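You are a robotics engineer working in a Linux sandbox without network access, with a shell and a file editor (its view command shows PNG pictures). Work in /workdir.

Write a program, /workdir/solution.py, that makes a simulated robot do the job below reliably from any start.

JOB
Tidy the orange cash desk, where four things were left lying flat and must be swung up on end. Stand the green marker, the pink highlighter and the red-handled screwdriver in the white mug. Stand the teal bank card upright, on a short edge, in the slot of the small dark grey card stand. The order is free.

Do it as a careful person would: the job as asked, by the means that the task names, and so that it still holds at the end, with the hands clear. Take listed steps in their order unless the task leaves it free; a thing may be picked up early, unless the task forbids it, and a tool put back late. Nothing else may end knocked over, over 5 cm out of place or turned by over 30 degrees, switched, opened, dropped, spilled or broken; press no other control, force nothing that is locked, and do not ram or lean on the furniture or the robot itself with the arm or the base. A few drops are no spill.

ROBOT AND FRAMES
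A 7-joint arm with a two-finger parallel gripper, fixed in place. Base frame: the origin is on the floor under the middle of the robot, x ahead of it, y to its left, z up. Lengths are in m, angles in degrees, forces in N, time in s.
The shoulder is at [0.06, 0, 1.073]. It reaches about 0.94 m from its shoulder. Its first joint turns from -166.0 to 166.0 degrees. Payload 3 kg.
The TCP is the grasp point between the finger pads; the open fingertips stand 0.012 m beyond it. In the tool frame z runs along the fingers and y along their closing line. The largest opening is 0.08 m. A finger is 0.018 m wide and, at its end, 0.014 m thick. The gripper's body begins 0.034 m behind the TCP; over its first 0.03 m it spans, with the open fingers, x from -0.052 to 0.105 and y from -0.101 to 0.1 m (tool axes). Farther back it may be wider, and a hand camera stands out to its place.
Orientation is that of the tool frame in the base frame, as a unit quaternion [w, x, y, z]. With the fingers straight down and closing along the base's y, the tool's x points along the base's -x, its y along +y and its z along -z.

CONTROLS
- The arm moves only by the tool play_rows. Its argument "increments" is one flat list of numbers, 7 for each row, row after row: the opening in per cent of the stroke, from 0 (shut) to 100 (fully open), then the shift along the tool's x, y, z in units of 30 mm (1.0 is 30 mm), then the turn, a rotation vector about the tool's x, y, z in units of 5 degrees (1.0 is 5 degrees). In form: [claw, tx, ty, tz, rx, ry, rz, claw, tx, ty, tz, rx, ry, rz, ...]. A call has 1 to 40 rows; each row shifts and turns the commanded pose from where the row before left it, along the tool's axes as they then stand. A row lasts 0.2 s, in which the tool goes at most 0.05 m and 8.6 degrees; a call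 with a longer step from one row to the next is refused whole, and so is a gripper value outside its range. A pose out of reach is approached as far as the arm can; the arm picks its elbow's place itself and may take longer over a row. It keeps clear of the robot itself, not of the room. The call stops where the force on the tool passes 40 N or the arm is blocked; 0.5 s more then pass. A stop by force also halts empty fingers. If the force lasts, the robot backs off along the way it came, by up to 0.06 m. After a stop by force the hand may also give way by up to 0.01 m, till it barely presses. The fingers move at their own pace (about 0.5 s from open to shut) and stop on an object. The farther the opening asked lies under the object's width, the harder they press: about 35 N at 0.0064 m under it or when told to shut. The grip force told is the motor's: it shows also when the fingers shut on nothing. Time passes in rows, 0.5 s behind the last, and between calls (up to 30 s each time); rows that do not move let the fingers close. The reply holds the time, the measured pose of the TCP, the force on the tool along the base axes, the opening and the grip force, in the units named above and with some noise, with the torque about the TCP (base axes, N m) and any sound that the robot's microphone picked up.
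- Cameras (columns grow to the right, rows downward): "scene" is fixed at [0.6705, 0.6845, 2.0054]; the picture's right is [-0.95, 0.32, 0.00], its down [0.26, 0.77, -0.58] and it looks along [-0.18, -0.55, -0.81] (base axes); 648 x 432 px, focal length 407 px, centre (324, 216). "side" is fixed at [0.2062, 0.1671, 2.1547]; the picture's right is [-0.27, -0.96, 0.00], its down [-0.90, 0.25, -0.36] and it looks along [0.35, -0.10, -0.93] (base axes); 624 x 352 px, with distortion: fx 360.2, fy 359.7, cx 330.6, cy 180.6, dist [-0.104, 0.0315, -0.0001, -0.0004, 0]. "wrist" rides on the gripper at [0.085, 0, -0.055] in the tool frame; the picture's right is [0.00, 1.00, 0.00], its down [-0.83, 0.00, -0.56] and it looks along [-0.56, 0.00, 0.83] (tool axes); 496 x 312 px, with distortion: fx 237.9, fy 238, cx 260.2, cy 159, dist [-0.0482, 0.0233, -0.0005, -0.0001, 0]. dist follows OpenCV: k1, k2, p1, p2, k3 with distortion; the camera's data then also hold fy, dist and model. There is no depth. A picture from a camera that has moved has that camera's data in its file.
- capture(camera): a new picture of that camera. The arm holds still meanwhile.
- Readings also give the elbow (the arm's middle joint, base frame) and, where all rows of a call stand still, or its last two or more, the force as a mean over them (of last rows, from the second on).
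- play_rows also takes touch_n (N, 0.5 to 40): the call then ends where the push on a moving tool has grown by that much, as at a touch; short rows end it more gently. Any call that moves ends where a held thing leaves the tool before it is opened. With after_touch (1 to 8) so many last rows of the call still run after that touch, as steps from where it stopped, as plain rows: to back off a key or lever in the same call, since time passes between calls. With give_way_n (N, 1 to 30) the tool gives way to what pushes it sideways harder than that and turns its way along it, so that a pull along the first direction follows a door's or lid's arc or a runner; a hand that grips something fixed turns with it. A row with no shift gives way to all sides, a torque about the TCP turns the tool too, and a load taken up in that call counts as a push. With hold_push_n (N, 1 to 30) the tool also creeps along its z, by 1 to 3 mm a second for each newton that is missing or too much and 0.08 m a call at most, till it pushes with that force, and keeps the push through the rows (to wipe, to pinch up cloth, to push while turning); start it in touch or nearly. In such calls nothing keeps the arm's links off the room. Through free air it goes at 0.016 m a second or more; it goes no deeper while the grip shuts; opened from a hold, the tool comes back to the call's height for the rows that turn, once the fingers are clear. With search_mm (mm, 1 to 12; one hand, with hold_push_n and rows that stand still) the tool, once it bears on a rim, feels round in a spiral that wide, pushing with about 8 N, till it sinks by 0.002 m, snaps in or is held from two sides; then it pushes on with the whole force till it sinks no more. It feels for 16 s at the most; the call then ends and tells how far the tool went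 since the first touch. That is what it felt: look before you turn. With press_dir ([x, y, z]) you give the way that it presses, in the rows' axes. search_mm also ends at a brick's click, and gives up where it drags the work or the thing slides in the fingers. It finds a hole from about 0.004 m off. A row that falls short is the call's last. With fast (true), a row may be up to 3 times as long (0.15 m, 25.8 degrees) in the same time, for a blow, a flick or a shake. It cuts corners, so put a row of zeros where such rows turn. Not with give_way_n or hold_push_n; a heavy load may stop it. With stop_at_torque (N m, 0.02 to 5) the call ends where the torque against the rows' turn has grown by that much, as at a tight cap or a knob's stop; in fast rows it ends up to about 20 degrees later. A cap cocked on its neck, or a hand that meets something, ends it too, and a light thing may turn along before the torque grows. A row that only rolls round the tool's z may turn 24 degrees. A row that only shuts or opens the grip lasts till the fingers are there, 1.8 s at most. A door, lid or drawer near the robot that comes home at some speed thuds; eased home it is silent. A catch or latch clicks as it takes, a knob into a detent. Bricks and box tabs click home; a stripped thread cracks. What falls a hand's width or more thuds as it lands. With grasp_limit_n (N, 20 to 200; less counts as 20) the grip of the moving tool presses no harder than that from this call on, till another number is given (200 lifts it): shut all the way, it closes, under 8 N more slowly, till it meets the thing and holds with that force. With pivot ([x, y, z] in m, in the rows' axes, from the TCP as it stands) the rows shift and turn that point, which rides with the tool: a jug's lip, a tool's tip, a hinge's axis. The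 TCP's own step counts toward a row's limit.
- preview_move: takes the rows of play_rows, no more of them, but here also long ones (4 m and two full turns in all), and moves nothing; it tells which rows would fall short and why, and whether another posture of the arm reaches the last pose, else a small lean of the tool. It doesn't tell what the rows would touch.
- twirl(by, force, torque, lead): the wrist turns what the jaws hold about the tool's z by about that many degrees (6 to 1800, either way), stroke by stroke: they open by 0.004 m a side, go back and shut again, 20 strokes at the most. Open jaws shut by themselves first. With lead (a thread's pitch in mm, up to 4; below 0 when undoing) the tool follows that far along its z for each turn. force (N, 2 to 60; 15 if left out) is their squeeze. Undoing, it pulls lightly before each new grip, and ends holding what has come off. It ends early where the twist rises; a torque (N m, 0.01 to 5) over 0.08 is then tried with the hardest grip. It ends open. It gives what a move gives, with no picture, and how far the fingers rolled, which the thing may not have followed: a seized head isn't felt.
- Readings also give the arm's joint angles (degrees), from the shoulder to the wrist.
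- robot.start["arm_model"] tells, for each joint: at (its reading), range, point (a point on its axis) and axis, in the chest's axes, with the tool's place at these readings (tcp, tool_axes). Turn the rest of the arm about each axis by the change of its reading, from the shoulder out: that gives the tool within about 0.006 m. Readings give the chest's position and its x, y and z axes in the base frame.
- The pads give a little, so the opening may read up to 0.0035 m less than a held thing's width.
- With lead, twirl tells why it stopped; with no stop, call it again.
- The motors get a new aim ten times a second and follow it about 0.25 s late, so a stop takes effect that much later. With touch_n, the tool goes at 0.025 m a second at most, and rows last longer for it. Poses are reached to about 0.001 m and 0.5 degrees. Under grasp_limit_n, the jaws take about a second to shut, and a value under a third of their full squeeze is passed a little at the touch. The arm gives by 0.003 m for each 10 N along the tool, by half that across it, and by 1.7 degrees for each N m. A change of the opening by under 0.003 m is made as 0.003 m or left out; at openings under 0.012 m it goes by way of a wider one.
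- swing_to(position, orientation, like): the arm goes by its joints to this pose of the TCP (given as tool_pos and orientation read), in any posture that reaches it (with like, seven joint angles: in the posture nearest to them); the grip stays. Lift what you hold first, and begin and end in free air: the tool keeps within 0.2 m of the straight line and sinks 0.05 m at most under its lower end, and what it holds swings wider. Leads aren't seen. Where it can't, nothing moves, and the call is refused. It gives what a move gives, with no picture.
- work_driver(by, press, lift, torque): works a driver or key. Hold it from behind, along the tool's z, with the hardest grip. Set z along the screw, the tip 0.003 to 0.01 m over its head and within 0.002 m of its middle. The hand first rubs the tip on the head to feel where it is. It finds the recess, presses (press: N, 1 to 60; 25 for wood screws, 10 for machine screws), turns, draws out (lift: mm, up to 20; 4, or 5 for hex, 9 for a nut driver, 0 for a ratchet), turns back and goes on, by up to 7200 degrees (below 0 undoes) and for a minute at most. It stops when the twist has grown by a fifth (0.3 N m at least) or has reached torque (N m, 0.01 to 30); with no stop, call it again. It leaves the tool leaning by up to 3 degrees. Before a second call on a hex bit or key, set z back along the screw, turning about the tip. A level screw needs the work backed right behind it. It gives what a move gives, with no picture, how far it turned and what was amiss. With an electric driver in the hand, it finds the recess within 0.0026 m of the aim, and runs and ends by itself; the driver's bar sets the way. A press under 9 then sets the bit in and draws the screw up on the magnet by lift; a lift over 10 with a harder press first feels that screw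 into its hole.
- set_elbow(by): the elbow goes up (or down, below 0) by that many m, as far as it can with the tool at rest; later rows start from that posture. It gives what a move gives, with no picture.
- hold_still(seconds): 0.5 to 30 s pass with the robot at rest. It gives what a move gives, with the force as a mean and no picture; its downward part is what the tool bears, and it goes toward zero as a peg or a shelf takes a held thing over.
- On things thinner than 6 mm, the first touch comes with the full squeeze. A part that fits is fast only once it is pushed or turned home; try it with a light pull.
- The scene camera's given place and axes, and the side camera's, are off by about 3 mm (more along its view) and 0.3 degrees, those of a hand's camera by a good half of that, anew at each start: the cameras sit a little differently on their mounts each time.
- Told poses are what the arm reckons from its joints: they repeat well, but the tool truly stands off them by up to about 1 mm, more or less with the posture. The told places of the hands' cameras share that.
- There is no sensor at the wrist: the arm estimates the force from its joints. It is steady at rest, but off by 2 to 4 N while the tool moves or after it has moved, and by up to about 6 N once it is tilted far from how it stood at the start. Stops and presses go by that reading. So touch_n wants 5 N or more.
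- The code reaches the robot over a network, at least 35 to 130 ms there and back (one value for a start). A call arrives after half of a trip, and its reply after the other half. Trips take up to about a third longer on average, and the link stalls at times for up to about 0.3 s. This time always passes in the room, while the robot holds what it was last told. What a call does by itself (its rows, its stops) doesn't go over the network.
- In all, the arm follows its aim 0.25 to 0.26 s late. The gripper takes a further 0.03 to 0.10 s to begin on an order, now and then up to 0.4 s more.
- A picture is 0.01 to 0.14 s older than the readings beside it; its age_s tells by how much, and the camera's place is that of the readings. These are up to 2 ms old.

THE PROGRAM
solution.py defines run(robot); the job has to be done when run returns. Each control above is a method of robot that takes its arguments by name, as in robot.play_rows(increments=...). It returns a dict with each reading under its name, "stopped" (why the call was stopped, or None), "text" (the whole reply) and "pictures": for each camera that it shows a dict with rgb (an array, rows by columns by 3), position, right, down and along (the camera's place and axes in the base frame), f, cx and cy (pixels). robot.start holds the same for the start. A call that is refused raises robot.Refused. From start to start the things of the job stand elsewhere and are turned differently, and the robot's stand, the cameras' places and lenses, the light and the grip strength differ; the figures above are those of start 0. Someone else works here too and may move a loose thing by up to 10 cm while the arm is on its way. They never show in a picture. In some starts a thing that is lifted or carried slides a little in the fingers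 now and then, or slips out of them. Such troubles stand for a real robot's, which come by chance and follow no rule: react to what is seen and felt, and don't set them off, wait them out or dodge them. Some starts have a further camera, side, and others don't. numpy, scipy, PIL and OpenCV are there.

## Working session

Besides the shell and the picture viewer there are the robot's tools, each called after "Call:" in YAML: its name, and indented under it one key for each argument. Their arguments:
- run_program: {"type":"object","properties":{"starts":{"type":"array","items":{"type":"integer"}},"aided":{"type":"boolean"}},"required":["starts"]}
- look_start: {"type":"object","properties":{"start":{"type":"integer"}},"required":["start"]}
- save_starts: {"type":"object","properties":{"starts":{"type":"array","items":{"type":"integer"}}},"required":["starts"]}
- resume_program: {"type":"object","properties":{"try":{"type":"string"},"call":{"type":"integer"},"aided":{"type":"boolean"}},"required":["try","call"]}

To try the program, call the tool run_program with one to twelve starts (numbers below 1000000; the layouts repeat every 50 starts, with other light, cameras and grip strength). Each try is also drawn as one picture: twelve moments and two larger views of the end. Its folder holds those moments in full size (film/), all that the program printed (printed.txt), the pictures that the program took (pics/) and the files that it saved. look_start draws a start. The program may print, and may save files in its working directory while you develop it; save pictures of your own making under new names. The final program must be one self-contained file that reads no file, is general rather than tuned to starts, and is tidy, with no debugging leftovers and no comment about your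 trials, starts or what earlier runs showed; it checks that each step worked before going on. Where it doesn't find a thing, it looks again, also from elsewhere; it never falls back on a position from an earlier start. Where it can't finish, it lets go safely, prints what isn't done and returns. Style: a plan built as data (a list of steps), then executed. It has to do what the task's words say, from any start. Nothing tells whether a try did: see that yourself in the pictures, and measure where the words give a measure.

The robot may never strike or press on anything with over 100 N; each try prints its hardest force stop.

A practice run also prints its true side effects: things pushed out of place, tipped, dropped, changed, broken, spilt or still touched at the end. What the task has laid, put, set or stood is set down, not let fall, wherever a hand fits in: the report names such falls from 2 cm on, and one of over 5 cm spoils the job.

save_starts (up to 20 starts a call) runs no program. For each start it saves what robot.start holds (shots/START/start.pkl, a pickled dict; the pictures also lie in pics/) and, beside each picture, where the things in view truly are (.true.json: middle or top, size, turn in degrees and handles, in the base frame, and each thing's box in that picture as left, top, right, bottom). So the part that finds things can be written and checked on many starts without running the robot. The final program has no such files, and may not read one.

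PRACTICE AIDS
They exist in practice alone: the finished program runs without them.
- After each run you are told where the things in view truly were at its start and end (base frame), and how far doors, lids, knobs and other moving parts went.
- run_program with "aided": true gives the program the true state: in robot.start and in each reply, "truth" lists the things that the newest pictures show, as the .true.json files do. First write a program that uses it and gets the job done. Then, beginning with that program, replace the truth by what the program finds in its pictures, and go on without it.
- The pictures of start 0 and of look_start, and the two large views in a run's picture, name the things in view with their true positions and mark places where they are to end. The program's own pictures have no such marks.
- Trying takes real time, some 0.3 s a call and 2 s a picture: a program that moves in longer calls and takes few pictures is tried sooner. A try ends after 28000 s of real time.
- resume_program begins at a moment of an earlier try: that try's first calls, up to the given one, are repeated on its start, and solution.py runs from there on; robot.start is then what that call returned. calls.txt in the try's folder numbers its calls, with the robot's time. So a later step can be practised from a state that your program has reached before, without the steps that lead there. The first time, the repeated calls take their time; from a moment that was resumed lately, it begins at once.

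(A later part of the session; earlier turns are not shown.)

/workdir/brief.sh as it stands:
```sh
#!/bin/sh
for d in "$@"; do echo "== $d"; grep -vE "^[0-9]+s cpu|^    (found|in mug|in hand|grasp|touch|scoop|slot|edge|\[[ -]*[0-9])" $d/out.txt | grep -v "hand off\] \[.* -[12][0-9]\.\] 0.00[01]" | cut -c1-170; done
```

Call:
run_program:
  starts: [77,81,82,83,84,85,86,87,88,89,50]
  aided: true

```text
start 77: the program ran to its end; ended at 396 s after 273 calls; force stops 0; side effects: none; picture: runs/043_start77/film.png
truly, at the start (base frame, m): marker pen middle [0.38, 0.132, 1.119], turned -26.0 degrees; mug middle [0.808, 0.363, 1.157], turned 98.0 degrees; highlighter middle [0.734, 0.115, 1.118], turned 131.0 degrees; cross screwdriver middle [0.559, 0.095, 1.117], turned -90.0 degrees; bank card middle [0.387, 0.335, 1.11], turned -90.0 degrees; payment card stand first well top [0.45, -0.155, 1.122], turned -90.0 degrees; card terminal clear key middle [0.397, 0.021, 1.153], slid to -0.0 (shut 0.0, open 0.003); card terminal seven key middle [0.423, 0.021, 1.153], slid to -0.0 (shut 0.0, open 0.003); card terminal zero key middle [0.397, -0.005, 1.153], slid to -0.0 (shut 0.0, open 0.003); card terminal four key middle [0.449, 0.021, 1.153], slid to -0.0 (shut 0.0, open 0.003); card terminal eight key middle [0.423, -0.005, 1.153], slid to -0.0 (shut 0.0, open 0.003); card terminal enter key middle [0.397, -0.031, 1.153], slid to -0.0 (shut 0.0, open 0.003); card terminal one key middle [0.475, 0.021, 1.153], slid to -0.0 (shut 0.0, open 0.003); card terminal five key middle [0.449, -0.005, 1.153], slid to -0.0 (shut 0.0, open 0.003); card terminal nine key middle [0.423, -0.031, 1.153], slid to -0.0 (shut 0.0, open 0.003); card terminal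 two key middle [0.475, -0.005, 1.153], slid to -0.0 (shut 0.0, open 0.003)
truly, at the end (base frame, m): marker pen middle [0.831, 0.333, 1.185], turned 151.0 degrees; mug middle [0.808, 0.363, 1.157], turned 99.0 degrees; highlighter middle [0.807, 0.368, 1.178], turned -72.0 degrees; cross screwdriver middle [0.79, 0.33, 1.188], turned 143.0 degrees; bank card middle [0.452, -0.153, 1.165], turned 90.0 degrees; payment card stand first well top [0.45, -0.153, 1.122], turned -90.0 degrees; card terminal one key middle [0.475, 0.021, 1.153], slid to -0.0 (shut 0.0, open 0.003); card terminal two key middle [0.475, -0.005, 1.153], slid to -0.0 (shut 0.0, open 0.003); card terminal four key middle [0.449, 0.021, 1.153], slid to -0.0 (shut 0.0, open 0.003); card terminal middle [0.48, -0.005, 1.141], turned -90.0 degrees; cash desk upper drawer middle [0.762, 0.215, 0.926], slid to 0.0 (shut 0.0, open 0.328); card terminal three key middle [0.475, -0.031, 1.153], slid to -0.0 (shut 0.0, open 0.003)
truly, parts that move: card terminal clear key slides from 0 (shut) to 3 (open) mm: -0 at the start, -0 to -0 on the way, -0 at the end; card terminal seven key slides from 0 (shut) to 3 (open) mm: -0 at the start, -0 to -0 on the way, -0 at the end; card terminal zero key slides from 0 (shut) to 3 (open) mm: -0 at the start, -0 to -0 on the way, -0 at the end; card terminal four key slides from 0 (shut) to 3 (open) mm: -0 at the start, -0 to -0 on the way, -0 at the end; card terminal eight key slides from 0 (shut) to 3 (open) mm: -0 at the start, -0 to -0 on the way, -0 at the end; card terminal enter key slides from 0 (shut) to 3 (open) mm: -0 at the start, -0 to -0 on the way, -0 at the end; card terminal one key slides from 0 (shut) to 3 (open) mm: -0 at the start, -0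 to -0 on the way, -0 at the end; card terminal five key slides from 0 (shut) to 3 (open) mm: -0 at the start, -0 to -0 on the way, -0 at the end

start 81: the program ran to its end; ended at 570 s after 405 calls; force stops 0; side effects: none; picture: runs/043_start81/film.png
truly, at the start (base frame, m): marker pen middle [0.482, 0.226, 1.119], turned 75.0 degrees; mug middle [0.722, 0.312, 1.157], turned -125.0 degrees; highlighter middle [0.628, 0.17, 1.118], turned -155.0 degrees; cross screwdriver middle [0.609, 0.095, 1.117], turned -90.0 degrees; bank card middle [0.437, 0.335, 1.11], turned -90.0 degrees; payment card stand first well top [0.5, -0.155, 1.122], turned -90.0 degrees; card terminal enter key middle [0.447, -0.031, 1.153], slid to -0.0 (shut 0.0, open 0.003); card terminal nine key middle [0.473, -0.031, 1.153], slid to -0.0 (shut 0.0, open 0.003); card terminal zero key middle [0.447, -0.005, 1.153], slid to -0.0 (shut 0.0, open 0.003); card terminal six key middle [0.499, -0.031, 1.153], slid to -0.0 (shut 0.0, open 0.003); card terminal eight key middle [0.473, -0.005, 1.153], slid to -0.0 (shut 0.0, open 0.003); payment card stand middle [0.5, -0.155, 1.131], turned -90.0 degrees; card terminal clear key middle [0.447, 0.021, 1.153], slid to -0.0 (shut 0.0, open 0.003); card terminal three key middle [0.525, -0.031, 1.153], slid to -0.0 (shut 0.0, open 0.003); card terminal five key middle [0.499, -0.005, 1.153], slid to -0.0 (shut 0.0, open 0.003); card terminal seven key middle [0.473, 0.021, 1.153], slid to -0.0 (shut 0.0, open 0.003)
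truly, at the end (base frame, m): marker pen middle [0.748, 0.308, 1.185], turned -61.0 degrees; mug middle [0.722, 0.312, 1.157], turned -125.0 degrees; highlighter middle [0.731, 0.35, 1.178], turned 88.0 degrees; cross screwdriver middle [0.709, 0.316, 1.188], turned -149.0 degrees; bank card middle [0.501, -0.156, 1.165], turned 90.0 degrees; payment card stand first well top [0.5, -0.157, 1.122], turned -90.0 degrees; card terminal one key middle [0.525, 0.021, 1.153], slid to -0.0 (shut 0.0, open 0.003); card terminal four key middle [0.499, 0.021, 1.153], slid to -0.0 (shut 0.0, open 0.003); card terminal seven key middle [0.473, 0.021, 1.153], slid to -0.0 (shut 0.0, open 0.003); card terminal two key middle [0.525, -0.005, 1.153], slid to -0.0 (shut 0.0, open 0.003); card terminal clear key middle [0.447, 0.021, 1.153], slid to -0.0 (shut 0.0, open 0.003); card terminal five key middle [0.499, -0.005, 1.153], slid to -0.0 (shut 0.0, open 0.003); card terminal middle [0.53, -0.005, 1.141], turned -90.0 degrees; card terminal eight key middle [0.473, -0.005, 1.153], slid to -0.0 (shut 0.0, open 0.003); card terminal three key middle [0.525, -0.031, 1.153], slid to -0.0 (shut 0.0, open 0.003); card terminal zero key middle [0.447, -0.005, 1.153], slid to -0.0 (shut 0.0, open 0.003)
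truly, parts that move: card terminal enter key slides from 0 (shut) to 3 (open) mm: -0 at the start, -0 to -0 on the way, -0 at the end; card terminal nine key slides from 0 (shut) to 3 (open) mm: -0 at the start, -0 to -0 on the way, -0 at the end; card terminal zero key slides from 0 (shut) to 3 (open) mm: -0 at the start, -0 to -0 on the way, -0 at the end; card terminal six key slides from 0 (shut) to 3 (open) mm: -0 at the start, -0 to -0 on the way, -0 at the end; card terminal eight key slides from 0 (shut) to 3 (open) mm: -0 at the start, -0 to -0 on the way, -0 at the end; card terminal clear key slides from 0 (shut) to 3 (open) mm: -0 at the start, -0 to -0 on the way, -0 at the end; card terminal three key slides from 0 (shut) to 3 (open) mm: -0 at the start, -0 to -0 on the way, -0 at the end; card terminal five key slides from 0 (shut) to 3 (open) mm: -0 at the start, -0 to -0 on the way, -0 at the end

start 82: the program ran to its end; ended at 411 s after 276 calls; force stops 0; side effects: none; picture: runs/043_start82/film.png
truly, at the start (base frame, m): marker pen middle [0.644, 0.242, 1.119], turned -154.0 degrees; mug middle [0.658, 0.562, 1.157], turned 99.0 degrees; highlighter middle [0.569, 0.366, 1.118], turned -91.0 degrees; cross screwdriver middle [0.609, 0.145, 1.117], turned -90.0 degrees; bank card middle [0.437, 0.385, 1.11], turned -90.0 degrees; payment card stand first well top [0.5, -0.105, 1.122], turned -90.0 degrees; card terminal enter key middle [0.447, 0.019, 1.153], slid to -0.0 (shut 0.0, open 0.003); card terminal nine key middle [0.473, 0.019, 1.153], slid to -0.0 (shut 0.0, open 0.003); card terminal zero key middle [0.447, 0.045, 1.153], slid to -0.0 (shut 0.0, open 0.003); card terminal six key middle [0.499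, 0.019, 1.153], slid to -0.0 (shut 0.0, open 0.003); payment card stand middle [0.5, -0.105, 1.131], turned -90.0 degrees; card terminal eight key middle [0.473, 0.045, 1.153], slid to -0.0 (shut 0.0, open 0.003); card terminal three key middle [0.525, 0.019, 1.153], slid to -0.0 (shut 0.0, open 0.003); card terminal five key middle [0.499, 0.045, 1.153], slid to -0.0 (shut 0.0, open 0.003); card terminal clear key middle [0.447, 0.071, 1.153], slid to -0.0 (shut 0.0, open 0.003); card terminal seven key middle [0.473, 0.071, 1.153], slid to -0.0 (shut 0.0, open 0.003)
truly, at the end (base frame, m): marker pen middle [0.654, 0.569, 1.185], turned -71.0 degrees; mug middle [0.658, 0.562, 1.157], turned 99.0 degrees; highlighter middle [0.684, 0.538, 1.178], turned 162.0 degrees; cross screwdriver middle [0.649, 0.522, 1.188], turned 88.0 degrees; bank card middle [0.498, -0.112, 1.165], turned 90.0 degrees; payment card stand first well top [0.5, -0.113, 1.122], turned -90.0 degrees; card terminal one key middle [0.525, 0.071, 1.153], slid to -0.0 (shut 0.0, open 0.003); card terminal four key middle [0.499, 0.071, 1.153], slid to -0.0 (shut 0.0, open 0.003)
truly, parts that move: card terminal enter key slides from 0 (shut) to 3 (open) mm: -0 at the start, -0 to -0 on the way, -0 at the end; card terminal nine key slides from 0 (shut) to 3 (open) mm: -0 at the start, -0 to -0 on the way, -0 at the end; card terminal zero key slides from 0 (shut) to 3 (open) mm: -0 at the start, -0 to -0 on the way, -0 at the end; card terminal six key slides from 0 (shut) to 3 (open) mm: -0 at the start, -0 to -0 on the way, -0 at the end; card terminal eight key slides from 0 (shut) to 3 (open) mm: -0 at the start, -0 to -0 on the way, -0 at the end; card terminal three key slides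 from 0 (shut) to 3 (open) mm: -0 at the start, -0 to -0 on the way, -0 at the end; card terminal five key slides from 0 (shut) to 3 (open) mm: -0 at the start, -0 to -0 on the way, -0 at the end; card terminal clear key slides from 0 (shut) to 3 (open) mm: -0 at the start, -0 to -0 on the way, -0 at the end

start 83: the program ran to its end; ended at 367 s after 243 calls; force stops 0; side effects: none; picture: runs/043_start83/film.png
truly, at the start (base frame, m): marker pen middle [0.595, 0.34, 1.119], turned -89.0 degrees; mug middle [0.783, 0.54, 1.157], turned 69.0 degrees; highlighter middle [0.696, 0.408, 1.118], turned -94.0 degrees; cross screwdriver middle [0.659, 0.145, 1.117], turned -90.0 degrees; bank card middle [0.487, 0.385, 1.11], turned -90.0 degrees; payment card stand first well top [0.55, -0.105, 1.122], turned -90.0 degrees; card terminal enter key middle [0.497, 0.019, 1.153], slid to -0.0 (shut 0.0, open 0.003); card terminal zero key middle [0.497, 0.045, 1.153], slid to -0.0 (shut 0.0, open 0.003); card terminal nine key middle [0.523, 0.019, 1.153], slid to -0.0 (shut 0.0, open 0.003); card terminal clear key middle [0.497, 0.071, 1.153], slid to -0.0 (shut 0.0, open 0.003); card terminal eight key middle [0.523, 0.045, 1.153], slid to -0.0 (shut 0.0, open 0.003); card terminal six key middle [0.549, 0.019, 1.153], slid to -0.0 (shut 0.0, open 0.003); card terminal seven key middle [0.523, 0.071, 1.153], slid to -0.0 (shut 0.0, open 0.003); card terminal five key middle [0.549, 0.045, 1.153], slid to -0.0 (shut 0.0, open 0.003); card terminal four key middle [0.549, 0.071, 1.153], slid to -0.0 (shut 0.0, open 0.003); card terminal three key middle [0.575, 0.019, 1.153], slid to -0.0 (shut 0.0, open 0.003)
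truly, at the end (base frame, m): marker pen middle [0.779, 0.501, 1.185], turned 100.0 degrees; mug middle [0.783, 0.54, 1.157], turned 69.0 degrees; highlighter middle [0.774, 0.543, 1.178], turned 73.0 degrees; cross screwdriver middle [0.767, 0.524, 1.176], turned 132.0 degrees; bank card middle [0.551, -0.105, 1.165], turned 90.0 degrees; payment card stand first well top [0.55, -0.106, 1.122], turned -90.0 degrees; card terminal one key middle [0.575, 0.071, 1.153], slid to -0.0 (shut 0.0, open 0.003); card terminal four key middle [0.549, 0.071, 1.153], slid to -0.0 (shut 0.0, open 0.003); card terminal seven key middle [0.523, 0.071, 1.153], slid to -0.0 (shut 0.0, open 0.003); card terminal two key middle [0.575, 0.045, 1.153], slid to -0.0 (shut 0.0, open 0.003); card terminal five key middle [0.549, 0.045, 1.153], slid to -0.0 (shut 0.0, open 0.003); card terminal middle [0.58, 0.045, 1.141], turned -90.0 degrees; card terminal clear key middle [0.497, 0.071, 1.153], slid to -0.0 (shut 0.0, open 0.003)
truly, parts that move: card terminal enter key slides from 0 (shut) to 3 (open) mm: -0 at the start, -0 to -0 on the way, -0 at the end; card terminal zero key slides from 0 (shut) to 3 (open) mm: -0 at the start, -0 to -0 on the way, -0 at the end; card terminal nine key slides from 0 (shut) to 3 (open) mm: -0 at the start, -0 to -0 on the way, -0 at the end; card terminal clear key slides from 0 (shut) to 3 (open) mm: -0 at the start, -0 to -0 on the way, -0 at the end; card terminal eight key slides from 0 (shut) to 3 (open) mm: -0 at the start, -0 to -0 on the way, -0 at the end; card terminal six key slides from 0 (shut) to 3 (open) mm: -0 at the start, -0 to -0 on the way, -0 at the end; card terminal seven key slides from 0 (shut) to 3 (open) mm: -0 at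 the start, -0 to -0 on the way, -0 at the end; card terminal five key slides from 0 (shut) to 3 (open) mm: -0 at the start, -0 to -0 on the way, -0 at the end

start 84: the program ran to its end; ended at 345 s after 236 calls; force stops 0; side effects: none; picture: runs/043_start84/film.png
truly, at the start (base frame, m): marker pen middle [0.593, 0.455, 1.119], turned 121.0 degrees; mug middle [0.833, 0.314, 1.157], turned -61.0 degrees; highlighter middle [0.5, 0.288, 1.118], turned 152.0 degrees; cross screwdriver middle [0.659, 0.145, 1.117], turned -90.0 degrees; bank card middle [0.487, 0.385, 1.11], turned -90.0 degrees; payment card stand first well top [0.55, -0.105, 1.122], turned -90.0 degrees; card terminal clear key middle [0.497, 0.071, 1.153], slid to -0.0 (shut 0.0, open 0.003); card terminal zero key middle [0.497, 0.045, 1.153], slid to -0.0 (shut 0.0, open 0.003); card terminal seven key middle [0.523, 0.071, 1.153], slid to -0.0 (shut 0.0, open 0.003); card terminal enter key middle [0.497, 0.019, 1.153], slid to -0.0 (shut 0.0, open 0.003); card terminal eight key middle [0.523, 0.045, 1.153], slid to -0.0 (shut 0.0, open 0.003); card terminal four key middle [0.549, 0.071, 1.153], slid to -0.0 (shut 0.0, open 0.003); card terminal nine key middle [0.523, 0.019, 1.153], slid to -0.0 (shut 0.0, open 0.003); card terminal five key middle [0.549, 0.045, 1.153], slid to -0.0 (shut 0.0, open 0.003)
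truly, at the end (base frame, m): marker pen middle [0.824, 0.355, 1.185], turned -85.0 degrees; mug middle [0.833, 0.314, 1.157], turned -61.0 degrees; highlighter middle [0.843, 0.318, 1.178], turned 148.0 degrees; cross screwdriver middle [0.807, 0.31, 1.188], turned 73.0 degrees; bank card middle [0.549, -0.107, 1.165], turned 90.0 degrees; payment card stand first well top [0.55, -0.108, 1.122], turned -90.0 degrees; card terminal one key middle [0.575, 0.071, 1.153], slid to -0.0 (shut 0.0, open 0.003); card terminal two key middle [0.575, 0.045, 1.153], slid to -0.0 (shut 0.0, open 0.003); card terminal four key middle [0.549, 0.071, 1.153], slid to -0.0 (shut 0.0, open 0.003); card terminal middle [0.58, 0.045, 1.141], turned -90.0 degrees; card terminal five key middle [0.549, 0.045, 1.153], slid to -0.0 (shut 0.0, open 0.003); card terminal three key middle [0.575, 0.019, 1.153], slid to -0.0 (shut 0.0, open 0.003); card terminal seven key middle [0.523, 0.071, 1.153], slid to -0.0 (shut 0.0, open 0.003); card terminal six key middle [0.549, 0.019, 1.153], slid to -0.0 (shut 0.0, open 0.003); card terminal eight key middle [0.523, 0.045, 1.153], slid to -0.0 (shut 0.0, open 0.003); card terminal clear key middle [0.497, 0.071, 1.153], slid to -0.0 (shut 0.0, open 0.003)
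truly, parts that move: card terminal clear key slides from 0 (shut) to 3 (open) mm: -0 at the start, -0 to -0 on the way, -0 at the end; card terminal zero key slides from 0 (shut) to 3 (open) mm: -0 at the start, -0 to -0 on the way, -0 at the end; card terminal seven key slides from 0 (shut) to 3 (open) mm: -0 at the start, -0 to -0 on the way, -0 at the end; card terminal enter key slides from 0 (shut) to 3 (open) mm: -0 at the start, -0 to -0 on the way, -0 at the end; card terminal eight key slides from 0 (shut) to 3 (open) mm: -0 at the start, -0 to -0 on the way, -0 at the end; card terminal four key slides from 0 (shut) to 3 (open) mm: -0 at the start, -0 to -0 on the way, -0 at the end; card terminal nine key slides from 0 (shut) to 3 (open) mm: -0 at the start, -0 to -0 on the way, -0 at the end; card terminal five key slides from 0 (shut) to 3 (open) mm: -0 at the start, -0 to -0 on the way, -0 at the end

start 85: the program ran to its end; ended at 612 s after 406 calls; force stops 0; side effects: none; picture: runs/043_start85/film.png
truly, at the start (base frame, m): marker pen middle [0.467, 0.249, 1.119], turned -141.0 degrees; mug middle [0.658, 0.48, 1.157], turned -176.0 degrees; highlighter middle [0.732, 0.17, 1.118], turned -173.0 degrees; cross screwdriver middle [0.609, 0.095, 1.117], turned -90.0 degrees; bank card middle [0.437, 0.335, 1.11], turned -90.0 degrees; payment card stand first well top [0.5, -0.155, 1.122], turned -90.0 degrees; card terminal clear key middle [0.447, 0.021, 1.153], slid to -0.0 (shut 0.0, open 0.003); card terminal zero key middle [0.447, -0.005, 1.153], slid to -0.0 (shut 0.0, open 0.003); card terminal seven key middle [0.473, 0.021, 1.153], slid to -0.0 (shut 0.0, open 0.003); card terminal enter key middle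 [0.447, -0.031, 1.153], slid to -0.0 (shut 0.0, open 0.003); card terminal eight key middle [0.473, -0.005, 1.153], slid to -0.0 (shut 0.0, open 0.003); card terminal four key middle [0.499, 0.021, 1.153], slid to -0.0 (shut 0.0, open 0.003); card terminal nine key middle [0.473, -0.031, 1.153], slid to -0.0 (shut 0.0, open 0.003); card terminal five key middle [0.499, -0.005, 1.153], slid to -0.0 (shut 0.0, open 0.003); card terminal six key middle [0.499, -0.031, 1.153], slid to -0.0 (shut 0.0, open 0.003); card terminal one key middle [0.525, 0.021, 1.153], slid to -0.0 (shut 0.0, open 0.003)
truly, at the end (base frame, m): marker pen middle [0.661, 0.501, 1.185], turned -53.0 degrees; mug middle [0.658, 0.48, 1.157], turned -176.0 degrees; highlighter middle [0.697, 0.473, 1.178], turned -41.0 degrees; cross screwdriver middle [0.661, 0.459, 1.188], turned 162.0 degrees; bank card middle [0.502, -0.154, 1.165], turned 90.0 degrees; payment card stand first well top [0.5, -0.154, 1.122], turned -90.0 degrees; card terminal one key middle [0.525, 0.021, 1.153], slid to -0.0 (shut 0.0, open 0.003); card terminal four key middle [0.499, 0.021, 1.153], slid to -0.0 (shut 0.0, open 0.003); card terminal seven key middle [0.473, 0.021, 1.153], slid to -0.0 (shut 0.0, open 0.003); card terminal two key middle [0.525, -0.005, 1.153], slid to -0.0 (shut 0.0, open 0.003); card terminal clear key middle [0.447, 0.021, 1.153], slid to -0.0 (shut 0.0, open 0.003); card terminal middle [0.53, -0.005, 1.141], turned -90.0 degrees; card terminal five key middle [0.499, -0.005, 1.153], slid to -0.0 (shut 0.0, open 0.003)
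truly, parts that move: card terminal clear key slides from 0 (shut) to 3 (open) mm: -0 at the start, -0 to -0 on the way, -0 at the end; card terminal zero key slides from 0 (shut) to 3 (open) mm: -0 at the start, -0 to -0 on the way, -0 at the end; card terminal seven key slides from 0 (shut) to 3 (open) mm: -0 at the start, -0 to -0 on the way, -0 at the end; card terminal enter key slides from 0 (shut) to 3 (open) mm: -0 at the start, -0 to -0 on the way, -0 at the end; card terminal eight key slides from 0 (shut) to 3 (open) mm: -0 at the start, -0 to -0 on the way, -0 at the end; card terminal four key slides from 0 (shut) to 3 (open) mm: -0 at the start, -0 to -0 on the way, -0 at the end; card terminal nine key slides from 0 (shut) to 3 (open) mm: -0 at the start, -0 to -0 on the way, -0 at the end; card terminal five key slides from 0 (shut) to 3 (open) mm: -0 at the start, -0 to -0 on the way, -0 at the end

start 86: the program ran to its end; ended at 414 s after 288 calls; force stops 0; side effects: none; picture: runs/043_start86/film.png
truly, at the start (base frame, m): marker pen middle [0.564, -0.126, 1.119], turned -89.0 degrees; mug middle [0.872, -0.33, 1.157], turned 11.0 degrees; highlighter middle [0.704, -0.295, 1.118], turned -11.0 degrees; cross screwdriver middle [0.462, -0.328, 1.117], turned -135.0 degrees; bank card middle [0.511, -0.037, 1.11], turned -135.0 degrees; payment card stand first well top [0.209, -0.428, 1.122], turned -135.0 degrees; card terminal clear key middle [0.296, -0.266, 1.153], slid to -0.0 (shut 0.0, open 0.003); card terminal seven key middle [0.314, -0.284, 1.153], slid to -0.0 (shut 0.0, open 0.003); card terminal four key middle [0.332, -0.303, 1.153], slid to -0.0 (shut 0.0, open 0.003); card terminal zero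 key middle [0.277, -0.284, 1.153], slid to -0.0 (shut 0.0, open 0.003); card terminal eight key middle [0.296, -0.303, 1.153], slid to -0.0 (shut 0.0, open 0.003); card terminal one key middle [0.351, -0.321, 1.153], slid to -0.0 (shut 0.0, open 0.003); card terminal five key middle [0.314, -0.321, 1.153], slid to -0.0 (shut 0.0, open 0.003); card terminal enter key middle [0.259, -0.303, 1.153], slid to -0.0 (shut 0.0, open 0.003); card terminal nine key middle [0.277, -0.321, 1.153], slid to -0.0 (shut 0.0, open 0.003); card terminal two key middle [0.332, -0.339, 1.153], slid to -0.0 (shut 0.0, open 0.003)
truly, at the end (base frame, m): marker pen middle [0.866, -0.313, 1.185], turned 99.0 degrees; mug middle [0.872, -0.33, 1.157], turned 11.0 degrees; highlighter middle [0.871, -0.334, 1.176], turned -146.0 degrees; cross screwdriver middle [0.829, -0.34, 1.188], turned 99.0 degrees; bank card middle [0.209, -0.426, 1.165], turned 45.0 degrees; payment card stand first well top [0.21, -0.427, 1.122], turned -135.0 degrees; card terminal one key middle [0.351, -0.321, 1.153], slid to -0.0 (shut 0.0, open 0.003); cash desk upper drawer middle [0.691, -0.387, 0.926], slid to 0.0 (shut 0.0, open 0.328)
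truly, parts that move: card terminal clear key slides from 0 (shut) to 3 (open) mm: -0 at the start, -0 to -0 on the way, -0 at the end; card terminal seven key slides from 0 (shut) to 3 (open) mm: -0 at the start, -0 to -0 on the way, -0 at the end; card terminal four key slides from 0 (shut) to 3 (open) mm: -0 at the start, -0 to -0 on the way, -0 at the end; card terminal zero key slides from 0 (shut) to 3 (open) mm: -0 at the start, -0 to -0 on the way, -0 at the end; card terminal eight key slides from 0 (shut) to 3 (open) mm: -0 at the start, -0 to -0 on the way, -0 at the end; card terminal one key slides from 0 (shut) to 3 (open) mm: -0 at the start, -0 to -0 on the way, -0 at the end; card terminal five key slides from 0 (shut) to 3 (open) mm: -0 at the start, -0 to -0 on the way, -0 at the end; card terminal enter key slides from 0 (shut) to 3 (open) mm: -0 at the start, -0 to -0 on the way, -0 at the end

start 87: the program ran to its end; ended at 374 s after 270 calls; force stops 0; side effects: none; picture: runs/043_start87/film.png
truly, at the start (base frame, m): marker pen middle [0.573, 0.334, 1.119], turned -92.0 degrees; mug middle [0.548, 0.574, 1.157], turned -67.0 degrees; highlighter middle [0.644, 0.38, 1.118], turned 117.0 degrees; cross screwdriver middle [0.559, 0.195, 1.117], turned -90.0 degrees; bank card middle [0.387, 0.435, 1.11], turned -90.0 degrees; payment card stand first well top [0.45, -0.055, 1.122], turned -90.0 degrees; card terminal three key middle [0.475, 0.069, 1.153], slid to -0.0 (shut 0.0, open 0.003); card terminal six key middle [0.449, 0.069, 1.153], slid to -0.0 (shut 0.0, open 0.003); card terminal nine key middle [0.423, 0.069, 1.153], slid to -0.0 (shut 0.0, open 0.003); card terminal two key middle [0.475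, 0.095, 1.153], slid to -0.0 (shut 0.0, open 0.003); card terminal five key middle [0.449, 0.095, 1.153], slid to -0.0 (shut 0.0, open 0.003); card terminal enter key middle [0.397, 0.069, 1.153], slid to -0.0 (shut 0.0, open 0.003); card terminal eight key middle [0.423, 0.095, 1.153], slid to -0.0 (shut 0.0, open 0.003); card terminal one key middle [0.475, 0.121, 1.153], slid to -0.0 (shut 0.0, open 0.003); card terminal four key middle [0.449, 0.121, 1.153], slid to -0.0 (shut 0.0, open 0.003); card terminal zero key middle [0.397, 0.095, 1.153], slid to -0.0 (shut 0.0, open 0.003)
truly, at the end (base frame, m): marker pen middle [0.532, 0.614, 1.185], turned -50.0 degrees; mug middle [0.548, 0.574, 1.157], turned -67.0 degrees; highlighter middle [0.557, 0.589, 1.178], turned 30.0 degrees; cross screwdriver middle [0.529, 0.569, 1.187], turned 124.0 degrees; bank card middle [0.448, -0.056, 1.165], turned 90.0 degrees; payment card stand first well top [0.45, -0.057, 1.122], turned -90.0 degrees
truly, parts that move: card terminal three key slides from 0 (shut) to 3 (open) mm: -0 at the start, -0 to -0 on the way, -0 at the end; card terminal six key slides from 0 (shut) to 3 (open) mm: -0 at the start, -0 to -0 on the way, -0 at the end; card terminal nine key slides from 0 (shut) to 3 (open) mm: -0 at the start, -0 to -0 on the way, -0 at the end; card terminal two key slides from 0 (shut) to 3 (open) mm: -0 at the start, -0 to -0 on the way, -0 at the end; card terminal five key slides from 0 (shut) to 3 (open) mm: -0 at the start, -0 to -0 on the way, -0 at the end; card terminal enter key slides from 0 (shut) to 3 (open) mm: -0 at the start, -0 to -0 on the way, -0 at the end; card terminal eight key slides from 0 (shut) to 3 (open) mm: -0 at the start,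 -0 to -0 on the way, -0 at the end; card terminal one key slides from 0 (shut) to 3 (open) mm: -0 at the start, -0 to -0 on the way, -0 at the end

start 88: the program ran to its end; ended at 380 s after 248 calls; force stops 0; side effects: none; picture: runs/043_start88/film.png
truly, at the start (base frame, m): marker pen middle [0.445, 0.194, 1.119], turned -46.0 degrees; mug middle [0.559, 0.568, 1.157], turned 20.0 degrees; highlighter middle [0.768, 0.237, 1.118], turned 131.0 degrees; cross screwdriver middle [0.609, 0.145, 1.117], turned -90.0 degrees; bank card middle [0.437, 0.385, 1.11], turned -90.0 degrees; payment card stand first well top [0.5, -0.105, 1.122], turned -90.0 degrees; card terminal enter key middle [0.447, 0.019, 1.153], slid to -0.0 (shut 0.0, open 0.003); card terminal zero key middle [0.447, 0.045, 1.153], slid to -0.0 (shut 0.0, open 0.003); card terminal nine key middle [0.473, 0.019, 1.153], slid to -0.0 (shut 0.0, open 0.003); card terminal eight key middle [0.473, 0.045, 1.153], slid to -0.0 (shut 0.0, open 0.003); card terminal clear key middle [0.447, 0.071, 1.153], slid to -0.0 (shut 0.0, open 0.003); card terminal six key middle [0.499, 0.019, 1.153], slid to -0.0 (shut 0.0, open 0.003); card terminal seven key middle [0.473, 0.071, 1.153], slid to -0.0 (shut 0.0, open 0.003); card terminal five key middle [0.499, 0.045, 1.153], slid to -0.0 (shut 0.0, open 0.003); payment card stand middle [0.5, -0.105, 1.131], turned -90.0 degrees; card terminal three key middle [0.525, 0.019, 1.153], slid to -0.0 (shut 0.0, open 0.003)
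truly, at the end (base frame, m): marker pen middle [0.564, 0.555, 1.185], turned 163.0 degrees; mug middle [0.559, 0.568, 1.157], turned 20.0 degrees; highlighter middle [0.536, 0.584, 1.178], turned 107.0 degrees; cross screwdriver middle [0.516, 0.558, 1.188], turned 167.0 degrees; bank card middle [0.502, -0.103, 1.165], turned 90.0 degrees; payment card stand first well top [0.5, -0.103, 1.122], turned -90.0 degrees
truly, parts that move: card terminal enter key slides from 0 (shut) to 3 (open) mm: -0 at the start, -0 to -0 on the way, -0 at the end; card terminal zero key slides from 0 (shut) to 3 (open) mm: -0 at the start, -0 to -0 on the way, -0 at the end; card terminal nine key slides from 0 (shut) to 3 (open) mm: -0 at the start, -0 to -0 on the way, -0 at the end; card terminal eight key slides from 0 (shut) to 3 (open) mm: -0 at the start, -0 to -0 on the way, -0 at the end; card terminal clear key slides from 0 (shut) to 3 (open) mm: -0 at the start, -0 to -0 on the way, -0 at the end; card terminal six key slides from 0 (shut) to 3 (open) mm: -0 at the start, -0 to -0 on the way, -0 at the end; card terminal seven key slides from 0 (shut) to 3 (open) mm: -0 at the start, -0 to -0 on the way, -0 at the end; card terminal five key slides from 0 (shut) to 3 (open) mm: -0 at the start, -0 to -0 on the way, -0 at the end

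start 89: the program ran to its end; ended at 359 s after 242 calls; force stops 0; side effects: none; picture: runs/043_start89/film.png
truly, at the start (base frame, m): marker pen middle [0.498, 0.266, 1.119], turned -170.0 degrees; mug middle [0.729, 0.547, 1.157], turned -115.0 degrees; highlighter middle [0.632, 0.225, 1.118], turned 46.0 degrees; cross screwdriver middle [0.609, 0.145, 1.117], turned -90.0 degrees; bank card middle [0.437, 0.385, 1.11], turned -90.0 degrees; payment card stand first well top [0.5, -0.105, 1.122], turned -90.0 degrees; card terminal enter key middle [0.447, 0.019, 1.153], slid to -0.0 (shut 0.0, open 0.003); card terminal zero key middle [0.447, 0.045, 1.153], slid to -0.0 (shut 0.0, open 0.003); card terminal nine key middle [0.473, 0.019, 1.153], slid to -0.0 (shut 0.0, open 0.003); card terminal clear key middle [0.447, 0.071, 1.153], slid to -0.0 (shut 0.0, open 0.003); card terminal eight key middle [0.473, 0.045, 1.153], slid to -0.0 (shut 0.0, open 0.003); card terminal six key middle [0.499, 0.019, 1.153], slid to -0.0 (shut 0.0, open 0.003); card terminal seven key middle [0.473, 0.071, 1.153], slid to -0.0 (shut 0.0, open 0.003); card terminal five key middle [0.499, 0.045, 1.153], slid to -0.0 (shut 0.0, open 0.003); card terminal three key middle [0.525, 0.019, 1.153], slid to -0.0 (shut 0.0, open 0.003); card terminal four key middle [0.499, 0.071, 1.153], slid to -0.0 (shut 0.0, open 0.003)
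truly, at the end (base frame, m): marker pen middle [0.743, 0.541, 1.185], turned 110.0 degrees; mug middle [0.729, 0.547, 1.157], turned -115.0 degrees; highlighter middle [0.721, 0.579, 1.178], turned -44.0 degrees; cross screwdriver middle [0.713, 0.557, 1.187], turned 140.0 degrees; bank card middle [0.498, -0.103, 1.165], turned 90.0 degrees; payment card stand first well top [0.5, -0.103, 1.122], turned -90.0 degrees
truly, parts that move: card terminal enter key slides from 0 (shut) to 3 (open) mm: -0 at the start, -0 to -0 on the way, -0 at the end; card terminal zero key slides from 0 (shut) to 3 (open) mm: -0 at the start, -0 to -0 on the way, -0 at the end; card terminal nine key slides from 0 (shut) to 3 (open) mm: -0 at the start, -0 to -0 on the way, -0 at the end; card terminal clear key slides from 0 (shut) to 3 (open) mm: -0 at the start, -0 to -0 on the way, -0 at the end; card terminal eight key slides from 0 (shut) to 3 (open) mm: -0 at the start, -0 to -0 on the way, -0 at the end; card terminal six key slides from 0 (shut) to 3 (open) mm: -0 at the start, -0 to -0 on the way, -0 at the end; card terminal seven key slides from 0 (shut) to 3 (open) mm: -0 at the start, -0 to -0 on the way, -0 at the end; card terminal five key slides from 0 (shut) to 3 (open) mm: -0 at the start, -0 to -0 on the way, -0 at the end

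start 50: the program ran to its end; ended at 784 s after 533 calls; force stops 0; side effects: none; picture: runs/043_start50/film.png
truly, at the start (base frame, m): marker pen middle [0.459, 0.206, 1.119], turned 174.0 degrees; mug middle [0.831, 0.394, 1.157], turned 65.0 degrees; highlighter middle [0.73, 0.042, 1.118], turned 160.0 degrees; cross screwdriver middle [0.609, 0.095, 1.117], turned -90.0 degrees; bank card middle [0.437, 0.335, 1.11], turned -90.0 degrees; payment card stand first well top [0.5, -0.155, 1.122], turned -90.0 degrees
truly, at the end (base frame, m): marker pen middle [0.843, 0.371, 1.185], turned 46.0 degrees; mug middle [0.83, 0.393, 1.157], turned 67.0 degrees; highlighter middle [0.822, 0.399, 1.178], turned 93.0 degrees; cross screwdriver middle [0.798, 0.377, 1.188], turned 149.0 degrees; bank card middle [0.498, -0.153, 1.165], turned -90.0 degrees; payment card stand first well top [0.5, -0.153, 1.122], turned -90.0 degrees; card terminal one key middle [0.525, 0.021, 1.153], slid to -0.0 (shut 0.0, open 0.003); card terminal two key middle [0.525, -0.005, 1.153], slid to -0.0 (shut 0.0, open 0.003); card terminal middle [0.53, -0.005, 1.141], turned -90.0 degrees; card terminal four key middle [0.499, 0.021, 1.153], slid to -0.0 (shut 0.0, open 0.003); pay sign middle [0.8, -0.155, 1.153], turned -90.0 degrees; card terminal three key middle [0.525, -0.031, 1.153], slid to -0.0 (shut 0.0, open 0.003); card terminal five key middle [0.499, -0.005, 1.153], slid to -0.0 (shut 0.0, open 0.003); card terminal seven key middle [0.473, 0.021, 1.153], slid to -0.0 (shut 0.0, open 0.003); card terminal six key middle [0.499, -0.031, 1.153], slid to -0.0 (shut 0.0, open 0.003); card terminal eight key middle [0.473, -0.005, 1.153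], slid to -0.0 (shut 0.0, open 0.003)
truly, parts that move: card terminal four key slides from 0 (shut) to 3 (open) mm: -0 at the start, -0 to -0 on the way, -0 at the end; card terminal one key slides from 0 (shut) to 3 (open) mm: -0 at the start, -0 to -0 on the way, -0 at the end; card terminal seven key slides from 0 (shut) to 3 (open) mm: -0 at the start, -0 to -0 on the way, -0 at the end; card terminal clear key slides from 0 (shut) to 3 (open) mm: -0 at the start, -0 to -0 on the way, -0 at the end; card terminal five key slides from 0 (shut) to 3 (open) mm: -0 at the start, -0 to -0 on the way, -0 at the end; card terminal two key slides from 0 (shut) to 3 (open) mm: -0 at the start, -0 to -0 on the way, -0 at the end; card terminal eight key slides from 0 (shut) to 3 (open) mm: -0 at the start, -0 to -0 on the way, -0 at the end; card terminal zero key slides from 0 (shut) to 3 (open) mm: -0 at the start, -0 to -0 on the way, -0 at the end
```

```bash
cd /workdir && ./brief.sh runs/043_start*
```

```text
== runs/043_start50
    [stop] play_rows stopped in row 8: the held thing left the tool; the commanded pose is now the measured one [0.7751, 0.024, 1.183] [0.0, -0.6, 0.1] 70.1
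pink highlighter, pick_up: the pink highlighter slipped out of the fingers
   NOT in mug pink [1.11, 1.127]
    [truly moved] pink highlighter [0.732, 0.04, 1.119] [0.728, -0.034, 1.118] pick_up pink 25
pink highlighter, pick_up: the pink highlighter was moved
    [stop] play_rows stopped in row 8: the held thing left the tool; the commanded pose is now the measured one [0.6888, -0.0619, 1.1845] [-1.6, -0.9, -0.9] 108.1
pink highlighter, pick_up: the pink highlighter slipped out of the fingers
   NOT in mug pink [1.107, 1.13]
    [stop] play_rows stopped in row 5: the held thing left the tool; the commanded pose is now the measured one [0.7042, -0.0388, 1.1579] [-1.0, -1.0, -0.7] 136.7
pink highlighter, pick_up: the hand could not back out (stopped in row 5: the held thing left the tool; the commanded pose is now the measured one)
   NOT in mug pink [1.107, 1.13]
    [stop] play_rows stopped in row 6: the held thing left the tool; the commanded pose is now the measured one [0.6718, 0.1764, 1.212] [-1.0, -1.4, 1.0] 168.6
pink highlighter, pick_up: the move was cut short (stopped in row 6: the held thing left the tool; the commanded pose is now the measured one)
   NOT in mug pink [1.107, 1.13]
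    [stop] play_rows stopped in row 5: the held thing left the tool; the commanded pose is now the measured one [0.5072, -0.1579, 1.2306] [0.0, -0.7, -0.7] 450.0
teal bank card, stand_in_slot: the teal bank card slipped out of the fingers
    [in hand off] [-3.  0.  7.] 0.0002 pic 159
    [stop] play_rows stopped in row 3: the held thing left the tool; the commanded pose is now the measured one [0.5816, -0.116, 1.2328] [-0.6, -0.4, -0.2] 619.8
teal bank card, stand_in_slot: the move was cut short (stopped in row 3: the held thing left the tool; the commanded pose is now the measured one)
All four things stand where they should.
END 784.0 [('green', [1.117, 1.252], 90), ('cool', [1.11, 1.205], 0), ('pink', [1.116, 1.24], 84), ('red', [1.116, 1.26], 8), ('teal', [1.122, 1.208], 2), ('dark', [1.11,
== runs/043_start77
    [truly moved] pink highlighter [0.734, 0.115, 1.118] [0.692, 0.089, 1.118] pick_up pink 14
pink highlighter, pick_up: the pink highlighter was moved
All four things stand where they should.
END 395.6 [('green', [1.116, 1.254], 88), ('cool', [1.11, 1.205], 0), ('pink', [1.117, 1.24], 90), ('red', [1.116, 1.26], 7), ('teal', [1.122, 1.207], 4), ('dark', [1.11,
== runs/043_start81
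    [truly moved] pink highlighter [0.628, 0.17, 1.118] [0.66, 0.219, 1.119] pick_up pink 14
pink highlighter, pick_up: the pink highlighter was moved
    [truly moved] pink highlighter [0.661, 0.221, 1.119] [0.668, 0.233, 1.119] locate pink 16
    [stop] play_rows stopped in row 5: the held thing left the tool; the commanded pose is now the measured one [0.633, 0.2113, 1.252] [-0.5, 2.0, -0.9] 87.1
pink highlighter, stand_in_mug: the move was cut short (stopped in row 5: the held thing left the tool; the commanded pose is now the measured one)
   NOT in mug pink [1.11, 1.127]
    [in hand off] [-6. -0.  6.] 0.0158 pic 38
   [HOLD CHANGED] pink before err [-4  1  7] after err [ 2 -1 -1] 1.0
    [stop] play_rows stopped in row 3: the held thing left the tool; the commanded pose is now the measured one [0.5781, 0.1136, 1.2086] [-0.9, -0.4, -0.7] 244.8
red-handled screwdriver, stand_in_mug: the move was cut short (stopped in row 3: the held thing left the tool; the commanded pose is now the measured one)
   NOT in mug red [1.109, 1.126]
    [truly moved] red-handled screwdriver [0.627, 0.074, 1.117] [0.652, 0.083, 1.117] push red 86
    [truly moved] red-handled screwdriver [0.652, 0.083, 1.117] [0.655, 0.144, 1.117] set_down  90
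    [stop] play_rows stopped in row 4: the held thing left the tool; the commanded pose is now the measured one [0.496, 0.2919, 1.2277] [-1.6, 1.6, -1.6] 418.8
teal bank card, square_up: the move was cut short (stopped in row 4: the held thing left the tool; the commanded pose is now the measured one)
All four things stand where they should.
END 569.9 [('green', [1.116, 1.253], 95), ('cool', [1.11, 1.205], 0), ('pink', [1.117, 1.24], 90), ('red', [1.116, 1.26], 9), ('teal', [1.122, 1.208], 1), ('dark', [1.11,
== runs/043_start82
teal bank card, stand_in_slot: the card did not go down the slot
    [in hand off] [ 8.  0. 10.] 0.001 pic 81
    [in hand off] [-8. -1.  4.] 0.001 pic 83
All four things stand where they should.
END 411.1 [('green', [1.116, 1.253], 92), ('cool', [1.11, 1.205], 0), ('pink', [1.117, 1.24], 90), ('red', [1.115, 1.26], 10), ('teal', [1.122, 1.208], 2), ('dark', [1.11
== runs/043_start83
   [HOLD CHANGED] red before err [-1  0  1] after err [0 1 0] 10.0
All four things stand where they should.
END 366.9 [('green', [1.116, 1.254], 97), ('cool', [1.11, 1.205], 0), ('pink', [1.117, 1.24], 88), ('red', [1.112, 1.241], 34), ('teal', [1.122, 1.208], 0), ('dark', [1.1
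== runs/043_start84
All four things stand where they should.
END 345.4 [('green', [1.116, 1.253], 91), ('cool', [1.11, 1.205], 0), ('pink', [1.116, 1.24], 83), ('red', [1.116, 1.26], 8), ('teal', [1.122, 1.208], 2), ('dark', [1.11,
== runs/043_start85
    [stop] play_rows stopped in row 4: the held thing left the tool; the commanded pose is now the measured one [0.5671, 0.2346, 1.2164] [1.4, 0.9, 0.0] 290.6
teal bank card, square_up: the move was cut short (stopped in row 4: the held thing left the tool; the commanded pose is now the measured one)
    [stop] play_rows stopped in row 15: the held thing left the tool; the commanded pose is now the measured on [0.6992, 0.1021, 1.2154] [0.4, 0.6, 0.1] 378.3
teal bank card, square_up: the move was cut short (stopped in row 15: the held thing left the tool; the commanded pose is now the measured one)
    [stop] play_rows stopped in row 30: the held thing left the tool; the commanded pose is now the measured on [0.6819, -0.1296, 1.2155] [1.5, 0.9, 0.1] 489.4
    [sound] heard: thud 489.4
teal bank card, square_up: the move was cut short (stopped in row 30: the held thing left the tool; the commanded pose is now the measured one)
All four things stand where they should.
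END 611.5 [('green', [1.116, 1.253], 96), ('cool', [1.11, 1.205], 0), ('pink', [1.116, 1.24], 97), ('red', [1.116, 1.26], 8), ('teal', [1.122, 1.208], 177), ('dark', [1.1
== runs/043_start86
    [truly moved] pink highlighter [0.704, -0.295, 1.118] [0.763, -0.226, 1.118] pick_up pink 15
pink highlighter, pick_up: the pink highlighter was moved
pink highlighter, stand_in_mug: the hand did not get where it should (it fell short)
All four things stand where they should.
END 413.6 [('green', [1.116, 1.254], 94), ('cool', [1.11, 1.205], 0), ('pink', [1.116, 1.237], 111), ('red', [1.116, 1.26], 8), ('teal', [1.122, 1.208], 1), ('dark', [1.1
== runs/043_start87
    [stop] play_rows stopped in row 6: the held thing left the tool; the commanded pose is now the measured one [0.6673, 0.3371, 1.1643] [-1.4, -2.0, -0.7] 61.3
pink highlighter, pick_up: the hand could not back out (stopped in row 6: the held thing left the tool; the commanded pose is now the measured one)
   NOT in mug pink [1.11, 1.127]
All four things stand where they should.
END 374.1 [('green', [1.116, 1.253], 96), ('cool', [1.11, 1.205], 0), ('pink', [1.117, 1.239], 90), ('red', [1.115, 1.259], 11), ('teal', [1.122, 1.207], 4), ('dark', [1.
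== runs/043_start88
    [truly moved] pink highlighter [0.768, 0.237, 1.118] [0.727, 0.208, 1.118] pick_up pink 14
pink highlighter, pick_up: the pink highlighter is no longer where it was
All four things stand where they should.
END 380.1 [('green', [1.116, 1.254], 93), ('cool', [1.11, 1.205], 0), ('pink', [1.116, 1.24], 95), ('red', [1.116, 1.26], 6), ('teal', [1.122, 1.208], 1), ('dark', [1.11,
== runs/043_start89
All four things stand where they should.
END 358.5 [('green', [1.116, 1.254], 93), ('cool', [1.11, 1.205], 0), ('pink', [1.116, 1.24], 94), ('red', [1.115, 1.259], 12), ('teal', [1.122, 1.207], 4), ('dark', [1.1
```

```bash
cd /workdir && sed -n '/square_up/,$p' runs/043_start82/out.txt | cut -c1-170 | head -40; echo; sed -n '/pick_up red/,/locate teal/p' runs/043_start83/out.txt | cut -c1-170; python3 - <<'E'
import glob,re,ast
n=0
for f in sorted(glob.glob('runs/0[34][0-9]_start*/out.txt')):
    if int(f[5:8])<33: continue
    for l in open(f):
        if l.startswith('END'):
            try: d=ast.literal_eval(l[l.index('['):])
            except Exception: continue
            n+=1
            for c,z,t in d:
                if c in('green','pink','red') and z[1]>1.2:
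                    L={'green':.135,'pink':.122,'red':.143}[c]
                    if z[1]<1.1165+L*0.96+0.003: print(f,c,z,t)
print(n)
E
```

```text
290s cpu52 p77 square_up teal
    touch [-0.  -0.9 13. ]
    [in hand off] [  2.  -0. -17.] 0.001 pic 79
    edge 0.44 err [0 0 0]
    edge hold [ 2.2  0.2 22. ] 0.001
320s cpu53 p80 stand_in_slot teal
    slot 0.91 err [ 0 -2  0]
    touch [ 0.3 -9.   6.3]
    touch [-0.5 -7.9  7.2]
teal bank card, stand_in_slot: the card did not go down the slot
341s cpu53 p81 square_up teal
    [in hand off] [ 8.  0. 10.] 0.001 pic 81
    touch [-0.1  0.5 14.4]
    [in hand off] [-8. -1.  4.] 0.001 pic 83
    edge 0.43 err [-1 -3  4]
    edge hold [-2.2  0.2 22. ] 0.001
360s cpu54 p84 stand_in_slot teal
    slot 0.86 err [ 0 -2  0]
    slot 0.89 err [ 0 -2  0]
    touch [-0.4 -0.   7.3]
    touch [0.1 0.1 7.3]
393s cpu55 p86 check_slot teal
402s cpu55 p88 check_all cool
    found white mug [0.279 0.278 0.   ] err [1 0 0]
    in mug pink err [-2  1 -1] lean 6.0 [1.117, 1.24]
    in mug green err [ 2 -3 -2] lean 9.0 [1.116, 1.253]
    in mug red err [ 1 -2  0] lean 6.0 [1.115, 1.26]
All four things stand where they should.
END 411.1 [('green', [1.116, 1.253], 92), ('cool', [1.11, 1.205], 0), ('pink', [1.117, 1.24], 90), ('red', [1.115, 1.26], 10), ('teal', [1.122, 1.208], 2), ('dark', [1.11

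178s cpu38 p51 pick_up red
    grasp tilt 1.0 width 0.0128
192s cpu39 p54 stand_in_mug red
   [HOLD CHANGED] red before err [-1  0  1] after err [0 1 0] 10.0
    in hand red before err [1 2 0] after err [1 2 0] 0.0
236s cpu44 p66 check_mug red
    found white mug [0.35  0.258 0.   ] err [0 0 0]
    in mug pink err [ 3  0 -1] lean 4.0 [1.117, 1.24]
    in mug green err [ 1  1 -2] lean 11.0 [1.116, 1.254]
    in mug red err [-6 -1  7] lean 21.0 [1.112, 1.241]
244s cpu47 p68 locate teal
runs/033_start22/out.txt green [1.115, 1.248] 90
runs/033_start30/out.txt red [1.112, 1.241] 34
runs/033_start36/out.txt pink [1.115, 1.229] 100
runs/033_start37/out.txt red [1.112, 1.241] 34
runs/033_start39/out.txt red [1.112, 1.241] 35
runs/037_start58/out.txt red [1.112, 1.241] 34
runs/037_start60/out.txt red [1.112, 1.241] 34
runs/039_start57/out.txt red [1.115, 1.255] 19
runs/039_start65/out.txt red [1.113, 1.239] 35
runs/040_start21/out.txt red [1.111, 1.241] 34
runs/040_start52/out.txt green [1.114, 1.246] 109
runs/040_start52/out.txt pink [1.115, 1.236] 112
runs/040_start52/out.txt red [1.113, 1.243] 32
runs/040_start73/out.txt red [1.112, 1.24] 34
runs/041_start75/out.txt pink [1.115, 1.236] 112
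runs/041_start78/out.txt red [1.111, 1.241] 34
runs/043_start83/out.txt red [1.112, 1.241] 34
60
```

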